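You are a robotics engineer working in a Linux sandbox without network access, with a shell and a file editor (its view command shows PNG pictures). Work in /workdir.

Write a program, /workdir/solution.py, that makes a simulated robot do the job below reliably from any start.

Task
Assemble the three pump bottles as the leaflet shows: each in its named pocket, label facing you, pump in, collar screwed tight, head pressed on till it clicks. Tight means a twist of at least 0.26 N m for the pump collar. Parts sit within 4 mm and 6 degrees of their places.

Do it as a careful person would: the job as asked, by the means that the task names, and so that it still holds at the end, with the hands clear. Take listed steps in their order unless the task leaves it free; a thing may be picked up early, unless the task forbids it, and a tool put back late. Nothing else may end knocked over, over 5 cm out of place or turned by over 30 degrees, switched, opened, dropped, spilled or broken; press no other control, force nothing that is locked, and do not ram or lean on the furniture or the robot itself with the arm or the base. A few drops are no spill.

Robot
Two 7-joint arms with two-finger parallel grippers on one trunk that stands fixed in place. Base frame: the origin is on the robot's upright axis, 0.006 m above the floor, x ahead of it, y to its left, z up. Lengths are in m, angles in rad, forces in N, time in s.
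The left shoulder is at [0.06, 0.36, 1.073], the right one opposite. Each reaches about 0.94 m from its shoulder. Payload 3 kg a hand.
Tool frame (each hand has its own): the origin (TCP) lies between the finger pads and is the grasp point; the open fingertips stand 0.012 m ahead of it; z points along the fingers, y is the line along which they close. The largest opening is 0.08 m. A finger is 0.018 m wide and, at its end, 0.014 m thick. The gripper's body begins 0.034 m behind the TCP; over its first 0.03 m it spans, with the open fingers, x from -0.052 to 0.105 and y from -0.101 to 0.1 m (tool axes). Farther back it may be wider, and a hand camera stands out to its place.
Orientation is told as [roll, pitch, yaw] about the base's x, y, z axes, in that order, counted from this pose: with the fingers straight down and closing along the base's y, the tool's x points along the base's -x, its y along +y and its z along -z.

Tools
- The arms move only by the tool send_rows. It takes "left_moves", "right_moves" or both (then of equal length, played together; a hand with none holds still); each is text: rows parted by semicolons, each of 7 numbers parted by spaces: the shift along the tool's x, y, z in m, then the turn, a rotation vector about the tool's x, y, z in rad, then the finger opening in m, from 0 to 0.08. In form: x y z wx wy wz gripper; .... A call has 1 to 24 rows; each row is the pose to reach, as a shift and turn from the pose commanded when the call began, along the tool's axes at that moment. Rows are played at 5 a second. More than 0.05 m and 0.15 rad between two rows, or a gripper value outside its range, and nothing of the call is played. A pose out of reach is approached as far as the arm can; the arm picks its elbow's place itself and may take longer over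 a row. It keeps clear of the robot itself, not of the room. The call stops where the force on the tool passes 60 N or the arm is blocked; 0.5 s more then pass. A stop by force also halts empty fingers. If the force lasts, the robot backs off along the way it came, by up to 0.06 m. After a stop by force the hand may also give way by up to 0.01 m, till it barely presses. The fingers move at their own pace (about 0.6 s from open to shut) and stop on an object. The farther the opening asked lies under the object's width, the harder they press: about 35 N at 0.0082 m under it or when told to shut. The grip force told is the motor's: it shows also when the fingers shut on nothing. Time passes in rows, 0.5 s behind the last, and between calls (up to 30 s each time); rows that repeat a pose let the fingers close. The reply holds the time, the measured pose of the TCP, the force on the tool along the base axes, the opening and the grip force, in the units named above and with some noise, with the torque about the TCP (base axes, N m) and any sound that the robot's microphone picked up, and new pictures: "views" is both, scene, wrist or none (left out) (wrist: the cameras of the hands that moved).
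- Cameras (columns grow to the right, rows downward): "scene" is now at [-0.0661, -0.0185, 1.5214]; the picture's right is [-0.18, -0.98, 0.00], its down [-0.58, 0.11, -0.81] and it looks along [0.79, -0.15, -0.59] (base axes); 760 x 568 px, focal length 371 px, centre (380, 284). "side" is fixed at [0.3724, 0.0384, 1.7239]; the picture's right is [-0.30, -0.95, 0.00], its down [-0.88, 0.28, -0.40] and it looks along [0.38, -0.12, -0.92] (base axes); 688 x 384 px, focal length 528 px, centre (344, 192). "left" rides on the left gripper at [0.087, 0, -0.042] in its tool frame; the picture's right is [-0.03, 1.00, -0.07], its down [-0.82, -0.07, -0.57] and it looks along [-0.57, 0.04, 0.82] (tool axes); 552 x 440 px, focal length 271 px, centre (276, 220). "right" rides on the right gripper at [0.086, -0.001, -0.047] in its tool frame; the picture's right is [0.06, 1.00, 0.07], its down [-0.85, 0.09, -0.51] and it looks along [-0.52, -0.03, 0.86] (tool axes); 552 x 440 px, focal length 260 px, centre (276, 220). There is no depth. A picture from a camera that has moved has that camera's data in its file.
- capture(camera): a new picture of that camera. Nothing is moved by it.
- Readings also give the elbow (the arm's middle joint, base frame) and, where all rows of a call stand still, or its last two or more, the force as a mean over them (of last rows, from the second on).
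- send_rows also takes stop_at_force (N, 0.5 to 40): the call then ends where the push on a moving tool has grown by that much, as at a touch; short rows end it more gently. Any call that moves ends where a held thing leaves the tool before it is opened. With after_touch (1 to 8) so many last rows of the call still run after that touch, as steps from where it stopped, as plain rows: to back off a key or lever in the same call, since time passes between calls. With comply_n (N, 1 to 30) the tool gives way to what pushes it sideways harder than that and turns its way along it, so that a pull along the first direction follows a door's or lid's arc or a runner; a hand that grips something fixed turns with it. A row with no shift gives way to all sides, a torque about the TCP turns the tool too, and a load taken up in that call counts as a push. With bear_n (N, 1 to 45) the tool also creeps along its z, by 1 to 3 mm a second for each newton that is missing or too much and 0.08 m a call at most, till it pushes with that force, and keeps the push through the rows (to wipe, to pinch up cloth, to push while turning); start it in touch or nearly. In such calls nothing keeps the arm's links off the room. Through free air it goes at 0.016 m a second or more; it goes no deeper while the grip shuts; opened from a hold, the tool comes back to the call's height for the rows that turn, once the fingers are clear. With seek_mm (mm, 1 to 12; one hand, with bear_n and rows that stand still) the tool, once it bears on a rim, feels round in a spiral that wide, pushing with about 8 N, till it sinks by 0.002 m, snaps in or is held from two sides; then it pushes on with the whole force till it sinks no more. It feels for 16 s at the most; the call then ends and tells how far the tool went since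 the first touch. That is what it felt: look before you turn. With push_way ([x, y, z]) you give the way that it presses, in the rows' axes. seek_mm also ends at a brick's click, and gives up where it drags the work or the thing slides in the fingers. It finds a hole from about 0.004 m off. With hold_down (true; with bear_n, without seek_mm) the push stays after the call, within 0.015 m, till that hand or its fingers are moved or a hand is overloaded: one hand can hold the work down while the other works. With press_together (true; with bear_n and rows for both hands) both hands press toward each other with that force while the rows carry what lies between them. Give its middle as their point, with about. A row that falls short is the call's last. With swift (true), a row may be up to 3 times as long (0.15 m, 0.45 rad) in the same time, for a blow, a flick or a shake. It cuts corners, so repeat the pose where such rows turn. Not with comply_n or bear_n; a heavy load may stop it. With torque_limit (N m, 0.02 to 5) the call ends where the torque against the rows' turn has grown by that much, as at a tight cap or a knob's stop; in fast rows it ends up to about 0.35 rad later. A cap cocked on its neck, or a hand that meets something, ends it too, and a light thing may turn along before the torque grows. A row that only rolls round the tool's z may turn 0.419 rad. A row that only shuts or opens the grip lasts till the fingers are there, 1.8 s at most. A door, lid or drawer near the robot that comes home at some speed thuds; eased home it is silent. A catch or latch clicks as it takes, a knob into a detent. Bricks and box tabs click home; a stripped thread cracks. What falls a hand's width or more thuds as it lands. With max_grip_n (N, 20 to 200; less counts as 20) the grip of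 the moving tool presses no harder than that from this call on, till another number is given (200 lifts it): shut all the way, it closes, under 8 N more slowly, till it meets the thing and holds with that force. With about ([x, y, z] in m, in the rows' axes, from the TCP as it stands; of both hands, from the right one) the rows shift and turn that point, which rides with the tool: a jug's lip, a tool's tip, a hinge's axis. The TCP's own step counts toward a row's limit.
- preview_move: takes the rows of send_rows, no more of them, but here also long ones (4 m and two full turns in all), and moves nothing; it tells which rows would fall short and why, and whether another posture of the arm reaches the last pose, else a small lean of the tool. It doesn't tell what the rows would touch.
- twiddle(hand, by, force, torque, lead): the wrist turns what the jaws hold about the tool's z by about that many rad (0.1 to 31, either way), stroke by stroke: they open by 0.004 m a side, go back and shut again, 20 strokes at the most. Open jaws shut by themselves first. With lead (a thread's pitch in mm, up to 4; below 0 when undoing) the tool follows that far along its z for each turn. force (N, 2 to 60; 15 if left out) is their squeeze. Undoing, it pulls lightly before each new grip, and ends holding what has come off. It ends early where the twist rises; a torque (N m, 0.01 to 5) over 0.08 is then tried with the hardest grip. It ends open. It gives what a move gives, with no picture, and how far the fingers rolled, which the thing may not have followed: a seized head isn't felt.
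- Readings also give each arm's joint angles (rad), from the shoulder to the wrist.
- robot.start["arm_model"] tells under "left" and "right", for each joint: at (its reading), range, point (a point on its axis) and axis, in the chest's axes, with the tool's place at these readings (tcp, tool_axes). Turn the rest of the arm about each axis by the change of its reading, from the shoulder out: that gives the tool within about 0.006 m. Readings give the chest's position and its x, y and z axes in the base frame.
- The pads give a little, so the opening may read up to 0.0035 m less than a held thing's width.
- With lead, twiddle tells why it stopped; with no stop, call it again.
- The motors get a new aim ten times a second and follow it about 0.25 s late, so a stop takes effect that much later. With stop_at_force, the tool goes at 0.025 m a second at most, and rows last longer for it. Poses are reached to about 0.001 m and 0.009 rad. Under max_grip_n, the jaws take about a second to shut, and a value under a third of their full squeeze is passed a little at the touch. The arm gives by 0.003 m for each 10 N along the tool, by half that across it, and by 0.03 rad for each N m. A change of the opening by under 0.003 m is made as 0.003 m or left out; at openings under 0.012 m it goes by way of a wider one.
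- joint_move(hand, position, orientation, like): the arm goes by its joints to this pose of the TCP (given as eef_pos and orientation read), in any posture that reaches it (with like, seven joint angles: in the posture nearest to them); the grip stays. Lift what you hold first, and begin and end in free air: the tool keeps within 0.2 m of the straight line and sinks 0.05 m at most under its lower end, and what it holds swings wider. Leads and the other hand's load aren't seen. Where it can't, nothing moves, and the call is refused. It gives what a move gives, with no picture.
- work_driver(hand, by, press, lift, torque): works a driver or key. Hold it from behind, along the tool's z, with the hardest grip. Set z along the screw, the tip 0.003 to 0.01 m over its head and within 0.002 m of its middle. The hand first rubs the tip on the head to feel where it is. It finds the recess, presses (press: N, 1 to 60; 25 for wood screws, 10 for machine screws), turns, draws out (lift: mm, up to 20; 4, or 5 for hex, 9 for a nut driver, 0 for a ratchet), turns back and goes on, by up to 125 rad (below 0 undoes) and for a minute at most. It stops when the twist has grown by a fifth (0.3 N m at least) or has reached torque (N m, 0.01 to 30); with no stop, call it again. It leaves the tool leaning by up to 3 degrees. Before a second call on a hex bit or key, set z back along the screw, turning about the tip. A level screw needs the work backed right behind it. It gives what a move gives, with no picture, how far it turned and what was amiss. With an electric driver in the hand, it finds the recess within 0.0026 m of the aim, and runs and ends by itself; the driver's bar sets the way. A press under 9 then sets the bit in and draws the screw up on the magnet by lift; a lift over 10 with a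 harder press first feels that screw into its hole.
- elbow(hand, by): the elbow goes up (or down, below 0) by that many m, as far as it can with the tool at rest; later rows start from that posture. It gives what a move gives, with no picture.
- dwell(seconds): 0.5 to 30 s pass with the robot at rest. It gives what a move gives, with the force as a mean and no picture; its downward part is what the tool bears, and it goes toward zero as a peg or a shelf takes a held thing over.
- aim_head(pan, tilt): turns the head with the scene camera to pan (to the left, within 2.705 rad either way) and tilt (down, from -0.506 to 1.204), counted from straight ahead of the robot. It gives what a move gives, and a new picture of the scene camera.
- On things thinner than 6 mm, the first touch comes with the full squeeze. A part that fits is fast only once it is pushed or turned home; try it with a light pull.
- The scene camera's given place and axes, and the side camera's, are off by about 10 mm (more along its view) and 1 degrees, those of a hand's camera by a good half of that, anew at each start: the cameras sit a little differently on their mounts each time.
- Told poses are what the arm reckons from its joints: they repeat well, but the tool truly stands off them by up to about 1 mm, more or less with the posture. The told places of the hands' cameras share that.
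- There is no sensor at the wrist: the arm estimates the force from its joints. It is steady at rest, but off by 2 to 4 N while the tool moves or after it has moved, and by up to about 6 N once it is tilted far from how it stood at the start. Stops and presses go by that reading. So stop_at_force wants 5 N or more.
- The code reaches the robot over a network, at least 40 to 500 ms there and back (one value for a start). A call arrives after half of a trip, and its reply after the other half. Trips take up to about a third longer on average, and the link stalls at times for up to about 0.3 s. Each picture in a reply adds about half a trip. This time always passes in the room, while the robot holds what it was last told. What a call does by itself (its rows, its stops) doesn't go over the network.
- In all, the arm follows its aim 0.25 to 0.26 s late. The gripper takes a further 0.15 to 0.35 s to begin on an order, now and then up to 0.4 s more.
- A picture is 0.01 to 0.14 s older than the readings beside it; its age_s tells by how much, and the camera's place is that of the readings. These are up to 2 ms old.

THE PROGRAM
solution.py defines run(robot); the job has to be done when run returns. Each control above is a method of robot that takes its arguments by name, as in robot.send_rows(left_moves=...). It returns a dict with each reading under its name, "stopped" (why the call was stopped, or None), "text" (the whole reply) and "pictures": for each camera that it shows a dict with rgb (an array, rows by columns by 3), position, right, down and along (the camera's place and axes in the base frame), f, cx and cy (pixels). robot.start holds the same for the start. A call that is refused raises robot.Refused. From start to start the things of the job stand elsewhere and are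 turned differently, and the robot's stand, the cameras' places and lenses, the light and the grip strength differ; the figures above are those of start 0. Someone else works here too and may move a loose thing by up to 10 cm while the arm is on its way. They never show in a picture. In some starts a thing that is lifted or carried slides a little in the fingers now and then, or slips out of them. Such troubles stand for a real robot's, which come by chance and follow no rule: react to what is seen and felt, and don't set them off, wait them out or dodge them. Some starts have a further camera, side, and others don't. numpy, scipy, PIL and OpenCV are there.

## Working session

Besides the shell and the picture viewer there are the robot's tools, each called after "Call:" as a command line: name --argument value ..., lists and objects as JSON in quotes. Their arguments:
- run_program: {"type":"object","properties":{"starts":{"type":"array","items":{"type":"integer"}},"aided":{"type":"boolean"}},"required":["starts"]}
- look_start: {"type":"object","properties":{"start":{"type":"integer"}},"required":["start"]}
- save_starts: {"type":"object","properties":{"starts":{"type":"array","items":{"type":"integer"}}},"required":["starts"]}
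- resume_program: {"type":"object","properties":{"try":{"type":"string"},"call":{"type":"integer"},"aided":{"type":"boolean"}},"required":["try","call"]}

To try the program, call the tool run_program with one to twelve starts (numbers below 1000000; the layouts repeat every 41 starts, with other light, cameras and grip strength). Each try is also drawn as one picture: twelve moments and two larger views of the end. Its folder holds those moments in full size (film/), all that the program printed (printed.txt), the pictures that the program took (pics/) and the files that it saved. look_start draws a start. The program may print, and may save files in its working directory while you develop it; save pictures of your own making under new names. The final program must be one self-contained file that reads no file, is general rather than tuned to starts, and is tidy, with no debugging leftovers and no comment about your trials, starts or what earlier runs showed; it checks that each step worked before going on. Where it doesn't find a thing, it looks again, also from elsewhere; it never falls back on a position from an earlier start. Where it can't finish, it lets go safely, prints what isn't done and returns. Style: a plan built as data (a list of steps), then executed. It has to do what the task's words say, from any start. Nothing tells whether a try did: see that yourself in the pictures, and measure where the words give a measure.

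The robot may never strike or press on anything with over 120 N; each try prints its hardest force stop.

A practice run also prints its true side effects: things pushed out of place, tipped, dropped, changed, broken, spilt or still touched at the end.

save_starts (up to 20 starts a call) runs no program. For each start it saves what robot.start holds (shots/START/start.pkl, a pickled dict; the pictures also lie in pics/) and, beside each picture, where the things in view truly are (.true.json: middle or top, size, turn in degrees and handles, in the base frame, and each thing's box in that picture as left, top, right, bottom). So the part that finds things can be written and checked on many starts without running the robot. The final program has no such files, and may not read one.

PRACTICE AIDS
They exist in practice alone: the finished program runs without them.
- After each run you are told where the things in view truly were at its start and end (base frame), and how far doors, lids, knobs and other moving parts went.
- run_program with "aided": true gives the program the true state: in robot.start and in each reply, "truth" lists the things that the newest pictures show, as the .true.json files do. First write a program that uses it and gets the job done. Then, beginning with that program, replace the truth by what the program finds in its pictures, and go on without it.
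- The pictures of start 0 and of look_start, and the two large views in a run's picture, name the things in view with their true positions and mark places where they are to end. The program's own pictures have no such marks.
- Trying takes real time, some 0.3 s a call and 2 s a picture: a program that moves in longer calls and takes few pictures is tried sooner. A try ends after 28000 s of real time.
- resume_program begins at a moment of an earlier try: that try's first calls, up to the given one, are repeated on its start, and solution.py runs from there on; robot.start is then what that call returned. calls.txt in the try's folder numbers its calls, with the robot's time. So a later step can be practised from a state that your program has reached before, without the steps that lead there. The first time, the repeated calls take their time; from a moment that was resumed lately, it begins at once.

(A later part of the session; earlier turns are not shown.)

```bash
cd /workdir && cat src/20_arm.py src/60_hands.py
```

```text
# ---------------------------------------------------------------- one arm

WIDE_OPEN = 0.08
ROWS_PER_CALL, ROWS_TO_NOTICE_SLIP = 24, 4
STILL = (np.zeros(3), np.zeros(3))


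class Arm:
    """Moves one hand to poses in the base frame and knows what it can reach."""

    def __init__(self, robot, side):
        self.robot, self.side, self.reply = robot, side, robot.start
        self.sign = 1 if side == "left" else -1
        self.home, self.gate = (tool_pose((ahead, 0.42 * self.sign, 1.1)) for ahead in (0.42, 0.56))
        self.opening = min(self.width, WIDE_OPEN)
        self.aim = self.pose
        self.held = self.held_pose = self.transfer = None

        model = robot.start["arm_model"][side]
        joints, tcp = np.array(model["point"]), np.array(model["tcp"])
        tool_z = np.array(model["tool_axes"])[2]
        self.shoulder = joints[0] + robot.start["chest position"]
        self.upper_arm = norm(joints[3] - joints[0])
        self.forearm = norm(joints[5] - joints[3])
        self.hand_length = (tcp - joints[5]) @ tool_z
        self.wrist_offset = norm(np.cross(tcp - joints[5], tool_z))
        self.roll_middle = self.sign * np.mean(model["range"][6])
        self.roll_span = np.ptp(model["range"][6]) / 2

        self.told_mount = inverse(self.pose) @ camera_pose(robot.start["pictures"][side])
        self.mount_error = np.zeros(6)
        self.balance = None

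    def reading(self, name):
        return np.array(self.reply[f"{self.side}_{name}"], float)

    @property
    def pose(self):
        turn = Rotation.from_euler("xyz", self.reading("orientation")).as_rotvec()
        return pose(self.reading("eef_pos"), turn) @ FINGERS_DOWN

    @property
    def width(self):
        return float(self.reading("width"))

    @property
    def twist(self):
        """The torque against a clockwise turn about the upright."""
        return self.reading("moment")[2]

    @property
    def mount(self):
        """The camera's pose in the tool frame."""
        return self.told_mount @ pose(self.mount_error[:3], self.mount_error[3:])

    def strain(self, poses):
        """How near tool poses are to the arm's limits, elbow up: 0 is easy, over 1 impossible."""
        tool_x, tool_y, tool_z, tcp = (poses[..., :3, column] for column in range(4))
        neck = tcp - self.hand_length * tool_z
        toward = self.shoulder - neck
        wrist = neck + self.wrist_offset * unit(toward - dot(toward, tool_z)[..., None] * tool_z)
        span = norm(wrist - self.shoulder)
        along = unit(wrist - self.shoulder)
        ahead = (span ** 2 + self.upper_arm ** 2 - self.forearm ** 2) / (2 * span)
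        rise = np.sqrt(np.maximum(self.upper_arm ** 2 - ahead ** 2, 0))
        elbow = self.shoulder + ahead[..., None] * along + rise[..., None] * unit(Z - along[..., 2:] * along)
        roll = np.arctan2(dot(elbow - neck, tool_y), dot(elbow - neck, tool_x))
        forearm = neck - elbow
        strains = [1 - (self.upper_arm + self.forearm - 0.004 - span) / 0.035,
                   1 - (span - 0.27) / 0.05,
                   1 - (self.roll_span - 0.25 - abs(wrap(roll - self.roll_middle))) / 0.6,
                   1 - (angle_between(forearm, tool_z) - 0.3) / 0.3,
                   1 - (2.0 - angle_between(np.cross(forearm, tool_z), np.cross(Z, forearm))) / 0.4,
                   1 - (1.3 - angle_between(tool_z, -Z)) / 0.4]
        return np.maximum(np.max(strains, axis=0), 0)

    def attitude(self, frame):
        """Split a tool pose into its tilt and its yaw, the yaw unwound into the wrist's range."""
        tilt = swing(-Z, frame[:3, 2])
        yaw = yaw_of(pose(turn=-tilt) @ frame @ inverse(FINGERS_DOWN))
        middle = self.easy_yaw(frame[:3, 3])
        return tilt, middle + wrap(yaw - middle)

    def easy_yaw(self, at):
        """The yaw that leaves the wrist in the middle of its range."""
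        return self.bearing(at) + self.roll_middle

    def bearing(self, at):
        return np.arctan2(at[1] - self.shoulder[1], at[0] - self.shoulder[0])

    def line(self, start, goal, step=0.04, turn=0.14):
        """Poses along a straight line, turning the way that the wrist allows."""
        (tilt0, yaw0), (tilt1, yaw1) = self.attitude(start), self.attitude(goal)
        shift = goal[:3, 3] - start[:3, 3]
        angle = np.hypot(abs(yaw1 - yaw0) + norm(np.cross(tilt0, tilt1)) / 2, norm(tilt1 - tilt0))
        count = max(1, int(np.ceil(max(norm(shift) / step, angle / turn))))
        return [pose(start[:3, 3] + part * shift, tilt0 + part * (tilt1 - tilt0))
                @ tool_pose((0, 0, 0), yaw0 + part * (yaw1 - yaw0))
                for part in np.arange(1, count + 1) / count]

    def lines(self, corners, step=0.04, turn=0.14):
        """Poses along straight lines, with a short rest at each corner."""
        return [each for start, goal in zip(corners, corners[1:])
                for each in (*self.line(start, goal, step, turn), goal)][:-1]

    def send(self, rows, **options):
        """Play rows of (shift, turn) in the tool's axes; returns why they stopped, or None."""
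        text = "; ".join(" ".join(f"{value:.5f}" for value in (*shift, *turn, self.opening))
                         for shift, turn in rows)
        try:
            self.reply = self.robot.send_rows(**{f"{self.side}_moves": text}, **options)
        except self.robot.Refused as refusal:
            raise Trouble(f"a move was refused ({refusal})") from refusal
        path = np.array([self.aim @ pose(*row) for row in (STILL, *rows)])
        self.follow_aim(pose(*rows[-1]), not self.reply["stopped"] and "bear_n" not in options)
        if self.held is not None:
            held = self.held
            held.pose = self.pose @ self.held_pose
            if self.width < 0.002 or self.reading("finger_force") < 3:
                reached = norm(path[:, :3, 3] - self.pose[:3, 3]).argmin()
                held.pose = path[max(reached - ROWS_TO_NOTICE_SLIP, 0)] @ self.held_pose
                self.held, held.lost = None, True
                raise Trouble(f"the {held.name} slipped out of the fingers")
        return self.reply["stopped"]

    def follow_aim(self, played, as_asked):
        """Keep an estimate of the commanded pose, from which the next rows count."""
        error = inverse(self.pose) @ self.aim @ played
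        trust = 0.6 * (as_asked and self.is_at(self.aim @ played))
        self.aim = self.pose @ pose(trust * ramp(norm(played[:3, 3]), 0.3, 0) * error[:3, 3], trust * turn_of(error))

    def play(self, poses, **options):
        while poses:
            back = inverse(self.aim)
            rows = [((back @ each)[:3, 3], turn_of(back @ each)) for each in poses[:ROWS_PER_CALL]]
            rows = rows[:1] + list(itertools.takewhile(lambda row: norm(row[1]) < 2.9, rows[1:]))
            poses = poses[len(rows):]
            stopped = self.send(rows, **options)
            if stopped:
                return stopped
        return None

    def is_at(self, goal, within=0.008):
        error = inverse(goal) @ self.pose
        return norm(error[:3, 3]) < within and norm(turn_of(error)) < 10 * within

    def move(self, *goals, step=0.04):
        """Go through free air by straight lines."""
        stopped = self.play(self.lines((self.pose, *goals), step))
        if stopped or not self.is_at(goals[-1]):
            raise Trouble(f"the {self.side} hand did not get to its place ({stopped or 'it fell short'})")

    def settle(self, goal):
        """Go to a pose nearby and take out what is left of the error."""
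        for within in (0.0006, 0.0008, 0.001):
            if not self.is_at(goal, within):
                self.move(goal, step=0.01)

    def feel(self, goal, force=8, step=0.005):
        """Go toward a pose till the hand touches something; tells whether it did.

        The force estimate jumps as the arm sets off, so a light touch right at the start is tried again.
        """
        start = self.pose
        stopped = self.play(self.line(start, goal, step), stop_at_force=force)
        if stopped and force < 10 and self.is_at(start, 0.001):
            stopped = self.play(self.line(start, goal, step), stop_at_force=force)
        return bool(stopped)

    def reach(self, goal, name):
        """Bring the open fingers around a thing, by touch."""
        if all(self.feel(goal) and not self.is_at(goal, 0.002) for _ in range(2)):
            raise Trouble(f"the fingers met something on their way to the {name}")

    def seek(self):
        """Bear down lightly and feel round for a hole."""
        self.send([STILL] * 4, bear_n=6, seek_mm=4, push_way=[float(value) for value in -self.pose[2, :3]])

    def shove(self, step):
        """Press down hard, slanting against the arm's outward give; tells whether a click was heard."""
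        here = self.pose
        self.feel(shifted(here, -0.047 * (Z + 0.1 * level(self.bearing(here[:3, 3])))), 40, step)
        return "snap" in str(self.reply.get("heard"))

    def roll_to(self, goal):
        """Turn the empty hand briskly about its own axis, and go on to a pose close by."""
        angle = self.attitude(self.aim)[1] - self.attitude(goal)[1]
        turns = np.linspace(0, angle, int(abs(angle) / 0.4) + 2)[1:]
        if self.play([self.aim @ pose(turn=turn * Z) for turn in turns] + [goal]) or not self.is_at(goal):
            raise Trouble(f"the {self.side} hand cannot turn back")

    def grip(self, width, name):
        self.opening = 0.0
        self.send([STILL])
        if not -0.006 < self.width - width < 0.003:
            raise Trouble(f"the fingers did not close on the {name}")

    def release(self):
        self.held, self.opening = None, min(self.width + 0.026, WIDE_OPEN)
        self.send([STILL])

    def fold(self):
        """Go home from the gate by the joints, so that the elbow does not swing out to the side."""
        in_one_plane = self.reading("joint angles") * (0, 1, 0, 1, 0, 1, 0)
        try:
            self.reply = self.robot.joint_move(hand=self.side, position=self.home[:3, 3].tolist(),
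                                               orientation=[0.0, 0.0, 0.0], like=in_one_plane.tolist())
        except self.robot.Refused:
            self.move(self.home, step=0.01)
        self.aim = self.pose

    def keep_elbow_up(self):
        sag = self.shoulder[2] + 0.08 - self.reading("elbow")[2]
        if sag > 0 and self.strain(self.pose) < 0.2:
            self.reply = self.robot.elbow(hand=self.side, by=float(sag + 0.1))

    def picture(self):
        return View(self, self.robot.capture(camera=self.side)["pictures"][self.side])


def camera_pose(picture):
    axes = np.stack([picture["right"], picture["down"], picture["along"]], axis=1)
    return pose(picture["position"], Rotation.from_matrix(axes).as_rotvec())


# ---------------------------------------------------------------- looking, taking and putting

@contextlib.contextmanager
def trying(transfer, part):
    """Note a grip that ends in a trouble, so that another is preferred the next time."""
    try:
        yield
    except Trouble:
        part.failed_grips += (transfer.tool,)
        raise


class Hands:
    """The two arms at the bench. One works at a time, while the other waits aside."""

    def __init__(self, robot):
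        self.arms = self.left, self.right = Arm(robot, "left"), Arm(robot, "right")
        self.bench = Bench()
        self.glances = itertools.cycle((0, 0.4, -0.4))

    def park(self, *arms):
        for arm in arms:
            if not arm.is_at(arm.home):
                arm.move(*route(self.bench, arm, arm.gate))
                arm.fold()

    def travel(self, arm, goal):
        self.park(*(other for other in self.arms if other is not arm))
        arm.move(*route(self.bench, arm, goal))
        arm.keep_elbow_up()

    def look(self, target, azimuths, distance=0.28, pitch=0.6, arms=None):
        """Pictures of a point from those of these directions that a hand can get to."""
        views = []
        for azimuth in azimuths:
            options = []
            for arm in arms or [arm for arm in self.arms if arm.held] or self.arms:
                if not arm.held:
                    arm.opening = WIDE_OPEN
                nearest = itertools.islice(vantages(self.bench, arm, target, distance, azimuth, pitch), 3)
                options += [(cost + apart(tool, arm.pose) + apart(tool, arm.home), arm, tool) for cost, tool in nearest]
            if options:
                _, arm, tool = min(options, key=lambda option: option[0])
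                self.travel(arm, tool)
                views.append(arm.picture())
        return views

    def find_front(self, thing, views):
        """Turn a bottle's or the holder's frame to its label or its name plates, with more looks if need be."""
        bench, looked_at = self.bench, set()
        while True:
            if thing is bench.holder:
                evidence, bench.order = bench.read_plates(views)
            else:
                evidence = bench.read_label(thing, views) + thing.blank_sides
            azimuths = wrap(yaw_of(thing.pose) + np.pi / 2 + thing.shape.period * np.arange(len(evidence)))
            doubtful = set(np.flatnonzero(evidence > -0.5))
            if evidence.max() > 1 or len(doubtful) == 1 or doubtful <= looked_at:
                break
            side = min(doubtful - looked_at, key=lambda side: abs(azimuths[side]) - evidence[side])
            looked_at.add(side)
            views = views + self.look(thing.at + 0.03 * Z, [0.75 * azimuths[side]], pitch=0.8)
        thing.pose = thing.pose @ pose(turn=evidence.argmax() * thing.shape.period * Z)
        thing.blank_sides = np.roll(np.clip(evidence, -0.4, 0), -evidence.argmax())

    def find(self, thing):
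        """Look for a thing that is not where it was, from several sides."""
        bench = self.bench
        thing.lost, thing.blank_sides = True, 0.0
        middle = upright(*thing.at[:2], bench.table)
        views = self.look(middle[:3, 3], np.add((0.6, -0.6), next(self.glances)), 0.36, 0.45)
        if not bench.spot_anywhere(thing, views, middle, 0.18):
            raise Trouble(f"the {thing.name} is not to be found")
        if thing.kind in ("holder", "bottle") and not bench.load(thing) and not thing.lying:
            self.find_front(thing, views)

    def approach(self, part, seat, arms):
        """Bring an open hand over a part, and see that the part is still there and the way to it clear."""
        bench = self.bench
        for least in (CLEARLY_SEEN if part.shape is HOLDER else SEEN, SEEN, SEEN, SEEN):
            if part.lost:
                self.find(part.rests_on if part.shape is PUMP and part.rests_on is bench.tray else part)
            transfer = plan_transfer(bench, arms, part, seat)
            if transfer is None:
                raise OutOfReach(f"no hand can bring the {part.name} to its place")
            arm, planned = transfer.arm, part.pose
            arm.opening = transfer.opening
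            with trying(transfer, part):
                self.travel(arm, transfer.path[-1])
            view = arm.picture()
            if part.rests_on is bench.tray:
                bench.refresh_tray(view)
            part.lost = not bench.spot(part, [view], least=least)
            gaps = bench.clearance(part.pose @ inverse(planned) @ transfer.path, arm.opening, (part,))
            if not part.lost and apart(part.pose, planned) < 0.005 and gaps.min() >= 0:
                return transfer
        raise Trouble(f"the {part.name} does not stay in its place")

    def take(self, part, seat, arms=None):
        """Pick a part up in a way that suits its seat."""
        transfer = self.approach(part, seat, arms or self.arms)
        arm, grip = transfer.arm, part.pose @ transfer.tool
        with trying(transfer, part):
            arm.move(shifted(grip, HOVER * transfer.way), step=0.025)
            arm.reach(grip, part.name)
            arm.grip(transfer.width, part.name)
        arm.held, arm.held_pose, arm.transfer, part.rests_on = part, inverse(arm.pose) @ part.pose, transfer, None
        arm.move(shifted(grip, (handling_of(part).lift or HOVER) * transfer.way), step=0.012)
        return arm

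    def deliver(self):
        """Put what is held where it was meant to go."""
        for arm in self.arms:
            if arm.held:
                self.put(arm, arm.transfer.seat)

    def present(self, arm, seat):
        """Bring the held part over its seat, and line the two up by the camera."""
        bench, entry = self.bench, handling_of(arm.held).entry * Z
        for _ in range(4):
            self.travel(arm, shifted(seat.pose, entry) @ inverse(arm.held_pose))
            if not seat.support:
                return
            view = arm.picture()
            bench.spot_in_hand(arm, view)
            if not all(bench.spot(each, [view]) for each in dict.fromkeys((bench.holder, seat.support))):
                self.find(bench.holder)
            goal = shifted(seat.pose, entry) @ inverse(arm.held_pose)
            if arm.is_at(goal, 0.005):
                arm.settle(goal)
                return
        raise Trouble(f"the {arm.held.name} does not line up with its place")

    def put(self, arm, seat):
        """Lower the held part onto its seat by touch, and let go."""
        part, highest = arm.held, seat.pose[2, 3] + handling_of(arm.held).proud
        self.present(arm, seat)
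        goal = seat.pose @ inverse(arm.held_pose)
        if part.shape is HEAD and seat.support:
            self.push_onto_stem(arm, goal)
        elif arm.feel(shifted(goal, -0.004 * Z), force=7) and part.at[2] > highest:
            arm.seek()
            if part.at[2] > highest:
                raise Trouble(f"the {part.name} does not go home")
        self.let_go(arm, part, seat)

    @staticmethod
    def push_onto_stem(arm, goal):
        """Touch the stem with the rim of the held head, then around its middle, and shove where it sinks in."""
        def touch(ahead, aside, height):
            tool = shifted(goal, 0.0013 * (ahead * np.cross(Z, goal[:3, 1]) + aside * goal[:3, 1]))
            arm.move(*(shifted(each, (height - each[2, 3]) * Z) for each in (arm.pose, tool)))
            if not arm.feel(shifted(tool, -0.007 * Z), force=6, step=0.002):
                raise Trouble(f"the {arm.held.name} does not meet the stem")
            return arm.pose[2, 3]

        grid = sorted(itertools.product(range(-3, 4), ROW), key=lambda spot: np.hypot(spot[0] - 0.1, 1.6 * spot[1]))
        rim, depths = touch(0, 3.5, goal[2, 3] + 0.015), []
        for spot in grid:
            depths.append(rim - touch(*spot, rim + 0.003))
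            if depths[-1] > 0.00065:
                break
        else:
            smoothed = np.exp(-cdist(grid, grid) ** 2) @ (depths - np.median(depths))
            touch(*grid[smoothed.argmax()], rim + 0.003)
        clicked = arm.shove(0.002) or (arm.pose[2, 3] > rim - 0.003 and arm.shove(0.003))
        if not clicked and max(depths) < 0.004:
            arm.transfer.seat = arm.transfer.origin
            raise Trouble(f"the {arm.held.name} does not click onto the stem and is taken anew")

    def let_go(self, arm, part, seat):
        """Open the hand, and see from a little higher that the part stays on its seat and not on a pad."""
        grip, part.rests_on, part.lost = arm.pose, seat.support, True
        arm.release()
        for wipe in (0, 0.008, -0.008):
            if wipe:
                arm.feel(grip)
                arm.feel(grip @ pose(wipe * X))
            arm.move(shifted(grip, 0.018 * Z), step=0.01)
            if self.sits(part, seat, [arm.picture()]):
                arm.move(within_reach(arm, shifted(grip, HOVER * Z)), step=0.02)
                return
        raise Trouble(f"the {part.name} does not sit in its place")

    def sits(self, part, seat, views):
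        """Whether the pictures show a part on its seat."""
        bench, part.pose = self.bench, seat.pose
        if seat.support:
            bench.spot(bench.holder, views)
            seen = bench.spot_on_axis(part, seat.pose, views)
            part.lost = seen.agreement < SEEN or norm(seen.at - part.at) > handling_of(part).proud
            part.pose = part.pose if part.lost else upright(*part.at, yaw_of(seen.pose))
        else:
            part.lost = not bench.spot(part, views)
        return not part.lost

    def back_off(self):
        """After a trouble, lift the working hand clear."""
        for arm in self.arms:
            with contextlib.suppress(Trouble):
                if not arm.is_at(arm.home):
                    if not arm.held and arm.opening == 0:
                        arm.release()
                    if arm.pose[2, 3] < self.bench.table + 0.28:
                        arm.feel(shifted(arm.pose, HOVER * way_out(self.bench, arm)), force=30)

    def withdraw(self):
        """Set down what is still held where it came from, and take the hands away."""
        for arm in sorted(self.arms, key=lambda arm: not arm.held):
            with contextlib.suppress(Trouble):
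                if arm.held:
                    self.put(arm, arm.transfer.origin)
            with contextlib.suppress(Trouble):
                if arm.held:
                    arm.feel(shifted(arm.pose, -0.3 * Z))
                    arm.release()
            self.back_off()
            with contextlib.suppress(Trouble):
                self.park(arm)
```

```bash
cd /workdir && cat src/70_job.py
```

```text
# ---------------------------------------------------------------- the steps of the job

STROKE, FREE_THREAD = 2.35, 10.0
TIGHT_ENOUGH, TIGHT = 0.38, 0.46
STIFFNESS = 3600
SEAT_HEIGHTS = {"pump": BOTTLE_TOP, "collar": BOTTLE_TOP - COLLAR_LOOSE, "head": BOTTLE_TOP + STEM_TOP - HEAD_DEPTH}


class Job(Hands):
    def __init__(self, robot):
        super().__init__(robot)
        self.viewpoints = itertools.cycle([(0, 0, 0), (0.04, 0.05, -0.04), (-0.03, -0.05, 0.03), (0.06, -0.03, 0.02)])
        self.chosen, self.turned = {}, dict.fromkeys(ROW, 0.0)

    def survey(self):
        bench = self.bench = Bench()
        offset, views = next(self.viewpoints), []
        for arm, sides in ((self.right, (-0.05, -0.3)), (self.left, (0.18, 0.45))):
            arm.balance, arm.mount_error, arm.opening = None, np.zeros(6), WIDE_OPEN
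            for side in sides:
                self.travel(arm, tool_pose(np.add((0.62, side, 1.1), offset), lean=-0.15))
                views.append(arm.picture())
        views.sort(key=lambda view: view.eye[1])
        bench.find_holder(views)
        bench.find_parts(views[2:], views[:2])
        bench.map_table(views)
        bottles = [thing for thing in bench.things if thing.kind == "bottle"]
        among_bottles = np.mean([bottle.at for bottle in bottles], axis=0) + 0.06 * Z
        views += self.look(among_bottles, (-1.1, 0, 1.1), arms=[self.left])
        views += self.look(bench.holder.at, (0.5,), arms=[self.right])
        views += self.look(bench.tray.at + 0.06 * Z, yaw_of(bench.tray.pose) + np.array([2.4, 1.5]), 0.25,
                           arms=[self.right])
        bench.calibrate(views, 0.03)
        bench.map_table(views)
        bench.set_height(self.touch_table(), views)
        bench.bottle_spots = np.array([bottle.at for bottle in bottles])
        for thing in (bench.holder, *bottles):
            self.find_front(thing, views)

    def touch_table(self):
        """The table's height, from a light touch of the shut fingers on a bare spot."""
        bench, arm = self.bench, self.right
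        spots = GROUND[bench.room > 0.03][::5] + bench.table * Z
        for spot in spots[np.argsort(norm(spots - bench.holder.at + 0.15 * X + 0.1 * Y))]:
            tool = tool_pose(spot + FINGERTIP * Z)
            if path_cost(bench, arm, rising(shifted(tool, 0.012 * Z), 0.05), 0, ()) < 0.15:
                arm.opening = 0.0
                self.travel(arm, shifted(tool, 0.02 * Z))
                if arm.feel(shifted(tool, -0.012 * Z), force=6, step=0.002) and arm.is_at(tool, 0.008):
                    arm.send([STILL] * 6, bear_n=7)
                    height = arm.pose[2, 3] - FINGERTIP
                    arm.move(shifted(tool, HOVER * Z))
                    return height
                break
        raise Trouble("the table was not felt where it is seen")

    def face_holder(self):
        bench = self.bench
        if bench.holder.lost:
            self.find(bench.holder)
        place = next((place for place in holder_places(bench, self.left, self.right)[:40]
                      if plan_transfer(bench, self.arms, bench.holder, Seat(None, place))), None)
        if place is None:
            raise Trouble("there is no room to turn the holder")
        if place is not bench.holder.pose:
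            self.bring(bench.holder, Seat(None, place))
        views = self.look_from_front(bench.holder.at)
        bench.holder.lost = not bench.spot(bench.holder, views)
        evidence, bench.order = bench.read_plates(views)
        if bench.holder.lost or evidence[0] <= 0:
            self.find(bench.holder)
            raise Trouble("the name plates are not to be seen in front")

    def look_from_front(self, target, azimuths=(0,)):
        return self.look(target, np.add(azimuths, wrap(yaw_of(self.bench.holder.pose) - FACING_ROBOT)), pitch=0.75)

    def bring(self, part, seat, stopovers=2):
        """Get a part onto its seat, if need be by way of other places."""
        if seat.support and part.lost and apart(part.pose, seat.pose) < 0.02:
            part.rests_on = seat.support
            if not self.sits(part, seat, self.look_from_front(seat.pose[:3, 3], (0.5, -0.5))):
                part.rests_on = None
        if seat.support and part.rests_on is seat.support:
            return
        try:
            self.take(part, seat)
            self.deliver()
        except OutOfReach:
            stop = stopovers and part.shape.tip and plan_stopover(self.bench, self.arms, part, seat)
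            if not stop:
                raise
            was_lying = part.lying
            self.take(part, stop)
            self.deliver()
            part.lost = was_lying
            self.bring(part, seat, stopovers - 1)

    def bottle_at(self, place):
        return self.bench.named(f"{self.bench.order[ROW.index(place)]} bottle")

    def seat_bottle(self, place):
        bench, bottle = self.bench, self.bottle_at(place)
        self.bring(bottle, Seat(bench.holder, bench.pocket(place)))
        views = self.look_from_front(bottle.at + 0.05 * Z)
        bench.spot(bench.holder, views)
        self.find_front(bottle, views)
        if abs(yaw_of(inverse(bench.holder.pose) @ bottle.pose)) > 0.1:
            bottle.rests_on = None
            raise Trouble("the label does not face the front")

    def seat_for(self, kind, place):
        return Seat(self.bottle_at(place), pose(self.bench.scale * SEAT_HEIGHTS[kind] * Z))

    def mount(self, kind, place):
        """Put the handiest loose part of a kind on a bottle."""
        bench, seat = self.bench, self.seat_for(kind, place)
        part = self.chosen.get((kind, place))
        if part is None or not (part.lost or part.rests_on is seat.support):
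            self.chosen[kind, place] = None
            costs = {part: getattr(plan_transfer(bench, self.arms, part, seat), "cost", np.inf)
                     for part in bench.things if part.kind == kind and part not in self.chosen.values()}
            part = self.chosen[kind, place] = min(costs, key=costs.get)
            if kind == "collar" and costs[part] > AWKWARD:
                with contextlib.suppress(OutOfReach):
                    self.rake(part, place)
                self.deliver()
        self.bring(part, seat)

    def rake(self, collar, place):
        """Draw a collar away from the rack with the tube of a pump."""
        bench, pump = self.bench, self.chosen["pump", place]
        goal = rake_goal(bench, self.arms, collar, self.seat_for("collar", place))
        plan_rake(bench, self.right, inverse(tool_pose(PUMP_GRIP * Z)), collar, goal)
        arm = self.take(pump, self.seat_for("pump", place), [self.right])
        outside, over, *stroke = plan_rake(bench, arm, arm.held_pose, collar, goal)
        self.travel(arm, outside)
        arm.move(over, step=0.015)
        view, planned = arm.picture(), collar.at - pump.to_base(-TUBE_LENGTH * Z)
        bench.spot_in_hand(arm, view)
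        if bench.spot(collar, [view]):
            change = collar.at - pump.to_base(-TUBE_LENGTH * Z) - planned
            arm.settle(shifted(over, change))
            arm.move(*(shifted(corner, change) for corner in stroke), step=0.006)
        arm.move(outside, step=0.015)
        collar.pose, collar.failed_grips = pose(goal), ()
        collar.lost = not bench.spot(collar, [arm.picture()])

    def screw_collar(self, place):
        bench, bottle, collar = self.bench, self.bottle_at(place), self.chosen["collar", place]
        height = (BOTTLE_TOP + STEM_TOP) * bench.scale - 0.029
        sunk = min(COLLAR_LOOSE + THREAD_PITCH * self.turned[place] / (2 * np.pi), COLLAR_TIGHT)
        collar.pose = bottle.pose @ pose(bench.scale * (BOTTLE_TOP - sunk) * Z)
        sweep = np.linspace(STROKE / 2, -STROKE / 2, 5)
        arm, yaw = min(itertools.product(self.arms, yaw_of(bench.holder.pose) + np.array([0, np.pi])),
                       key=lambda way: 0.3 * way[0].is_at(way[0].home) + way[0].strain(
                           np.array([tool_pose(bottle.at + height * Z, way[1] + turn) for turn in sweep])).max())
        arm.opening = COLLAR_WIDTH * bench.scale + 0.01
        self.travel(arm, tool_pose(bottle.at + (height + 0.055) * Z, yaw + STROKE / 2))
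        view = arm.picture()
        if not (bench.spot(bench.holder, [view]) and bench.spot(bottle, [view])):
            self.find(bench.holder)
            raise Trouble("the holder is not where it was")
        start = tool_pose(bottle.at + height * Z, yaw + STROKE / 2)
        arm.settle(shifted(start, 0.05 * Z))
        arm.reach(start, collar.name)
        idle = []
        for _ in range(12):
            arm.grip(COLLAR_WIDTH * bench.scale, collar.name)
            idle.append(arm.twist)
            self.turned[place] += STROKE
            if self.turned[place] < FREE_THREAD:
                tight = self.run_down(arm, idle)
            else:
                tight = self.tighten(arm, np.median(idle))
            if tight:
                self.let_go(arm, collar, Seat(bottle, pose(bench.scale * (BOTTLE_TOP - COLLAR_TIGHT) * Z)))
                return
            arm.release()
            arm.roll_to(start)
        raise Trouble("the collar does not get tight")

    @staticmethod
    def run_down(arm, idle):
        """One brisk stroke along the free part of the thread."""
        rows = [((0.002 + THREAD_PITCH * turn / (2 * np.pi)) * Z, turn * Z) for turn in np.linspace(0, STROKE, 9)]
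        arm.send([*rows, (rows[-1][0] - rows[0][0], rows[-1][1])], torque_limit=0.6)
        idle.append(arm.twist)

    @staticmethod
    def tighten(arm, idle):
        """Turn in small steps, bearing down so that the holder stays; tells whether the twist reached its measure."""
        turned, twists, stops = 0, [0] * 6, 0
        bearing_down = [(press / STIFFNESS * Z, 0 * Z) for press in (15, 25, 35)]
        arm.send(bearing_down)
        while turned < STROKE:
            seated = np.mean(twists[-2:]) > 0.15 or twists[-1] > 0.22
            missing = (min(40, arm.reading("finger_force")) if seated else 27) - arm.reading("ft_force")[2]
            step = 0.1 if not seated else 0.035 if missing < 7 else 0.01
            if arm.send([(np.clip(missing / STIFFNESS, -0.004, 0.004) * Z, step * Z)]):
                stops += 1
                if stops > 2 or arm.send(bearing_down):
                    raise Trouble("the hand was stopped on the collar")
            turned += step
            twists.append(arm.twist - idle)
            if np.mean(twists[-3:]) > TIGHT or np.mean(twists[-6:]) > TIGHT_ENOUGH:
                break
        arm.send([(0 * Z, -0.015 * Z)] * 5, bear_n=1)
        return turned < STROKE

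    def press_head(self, place):
        """Press a head home and level with the shut fingertips, and feel its height."""
        bench, head, seat = self.bench, self.chosen["head", place], self.seat_for("head", place)
        top = seat.pose[:3, 3] + (HEAD_TOP * bench.scale + FINGERTIP) * Z
        ways = [(arm, tool_pose(top, yaw_of(seat.pose) - FACING_ROBOT, lean)) for arm in self.arms for lean in LEANS]
        arm, tool = min(ways, key=lambda way: strain_cost(way[0].strain(shifted(way[1], 0.03 * Z)))
                        + way[0].is_at(way[0].home) + 30 * tilt_of(way[1] @ FINGERS_DOWN))
        arm.opening = 0.0
        self.travel(arm, shifted(tool, 0.03 * Z))
        arm.move(shifted(tool, 0.012 * Z), step=0.01)
        for step in (0.002, 0.003):
            arm.feel(shifted(tool, -0.004 * Z))
            arm.shove(step)
            proud = arm.pose[2, 3] - top[2]
            if proud < 0.003:
                break
        arm.move(shifted(tool, 0.03 * Z), step=0.01)
        if abs(proud) > 0.003 or not self.sits(head, seat, [arm.picture()]):
            raise Trouble("the head does not go home")

    def aim_spout(self, place):
        """Turn a head on its stem, if its spout does not point to the front."""
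        head, seat, size = self.chosen["head", place], self.seat_for("head", place), self.bench.scale
        tool = tool_pose(HEAD_GRIP * size * Z, -FACING_ROBOT)
        for _ in range(3):
            if abs(yaw_of(inverse(seat.pose) @ head.pose)) < 0.05:
                return
            arm = min(self.arms, key=lambda arm: arm.strain(seat.pose @ tool) + 0.3 * arm.is_at(arm.home))
            arm.opening = HEAD_WIDTH * size + 0.012
            self.travel(arm, shifted(head.pose @ tool, 0.04 * Z))
            arm.reach(head.pose @ tool, head.name)
            arm.grip(HEAD_WIDTH * size, head.name)
            arm.move(seat.pose @ tool)
            self.let_go(arm, head, seat)
        raise Trouble("the spout does not turn to the front")

    def inspect(self):
        """See the whole set from two sides: the spouts in front, and every part in its place."""
        bench = self.bench
        views = self.look_from_front(bench.holder.at + 0.09 * Z, (0.5, -0.5))
        if not bench.spot(bench.holder, views):
            self.find(bench.holder)
            raise Trouble("the holder is not where it was")
        for place in ROW:
            head, seat = self.chosen["head", place], self.seat_for("head", place)
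            if self.sits(head, seat, views) and abs(yaw_of(inverse(seat.pose) @ head.pose)) > 0.07:
                self.aim_spout(place)
                raise Trouble("a spout had to be turned")
        for part in bench.load(bench.holder):
            seen = fitted(part, part.pose, views, bench.things, FLOATING)
            if part.shape is not PUMP and (seen.agreement < SEEN or norm(seen.at - part.at) > 0.004):
                raise Trouble(f"the {part.name} does not sit as it should")


@dataclass(frozen=True)
class Step:
    what: str
    action: object
    arguments: tuple = ()
    any_order: bool = False


POCKETS = dict(zip(ROW, ("left", "middle", "right")))
PLAN = [Step("look over the table", Job.survey),
        Step("set the holder with its name plates to the front", Job.face_holder),
        *(Step(f"stand the {POCKETS[place]} bottle in its pocket", Job.seat_bottle, (place,), any_order=True)
          for place in ROW[::-1]),
        *(Step(f"put the {POCKETS[place]} pump in", Job.mount, ("pump", place)) for place in ROW),
        *(step for place in ROW for step in (
            Step(f"lay the {POCKETS[place]} collar on", Job.mount, ("collar", place)),
            Step(f"screw the {POCKETS[place]} collar tight", Job.screw_collar, (place,)))),
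        *(step for place in ROW for step in (
            Step(f"put the {POCKETS[place]} head on", Job.mount, ("head", place)),
            Step(f"press the {POCKETS[place]} head home", Job.press_head, (place,)),
            Step(f"point the {POCKETS[place]} spout to the front", Job.aim_spout, (place,)))),
        Step("check the finished set", Job.inspect)]
ATTEMPTS = 5


def carry_out(job, step):
    """Try a step, and again after a trouble; tells whether it was done."""
    for _ in range(ATTEMPTS):
        try:
            job.deliver()
            step.action(job, *step.arguments)
            return True
        except Trouble as trouble:
            print(f"Trying to {step.what}: {trouble}.")
            job.back_off()
    return False


def run(robot):
    job, undone = Job(robot), list(PLAN)
    while undone:
        due = list(itertools.takewhile(lambda step: step.any_order, undone)) or undone[:1]
        done = next((step for step in due if carry_out(job, step)), None)
        if done is None:
            break
        undone.remove(done)
    job.withdraw()
    print(f"Not done: {'; '.join(step.what for step in undone)}." if undone else "The three bottles are assembled.")
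```

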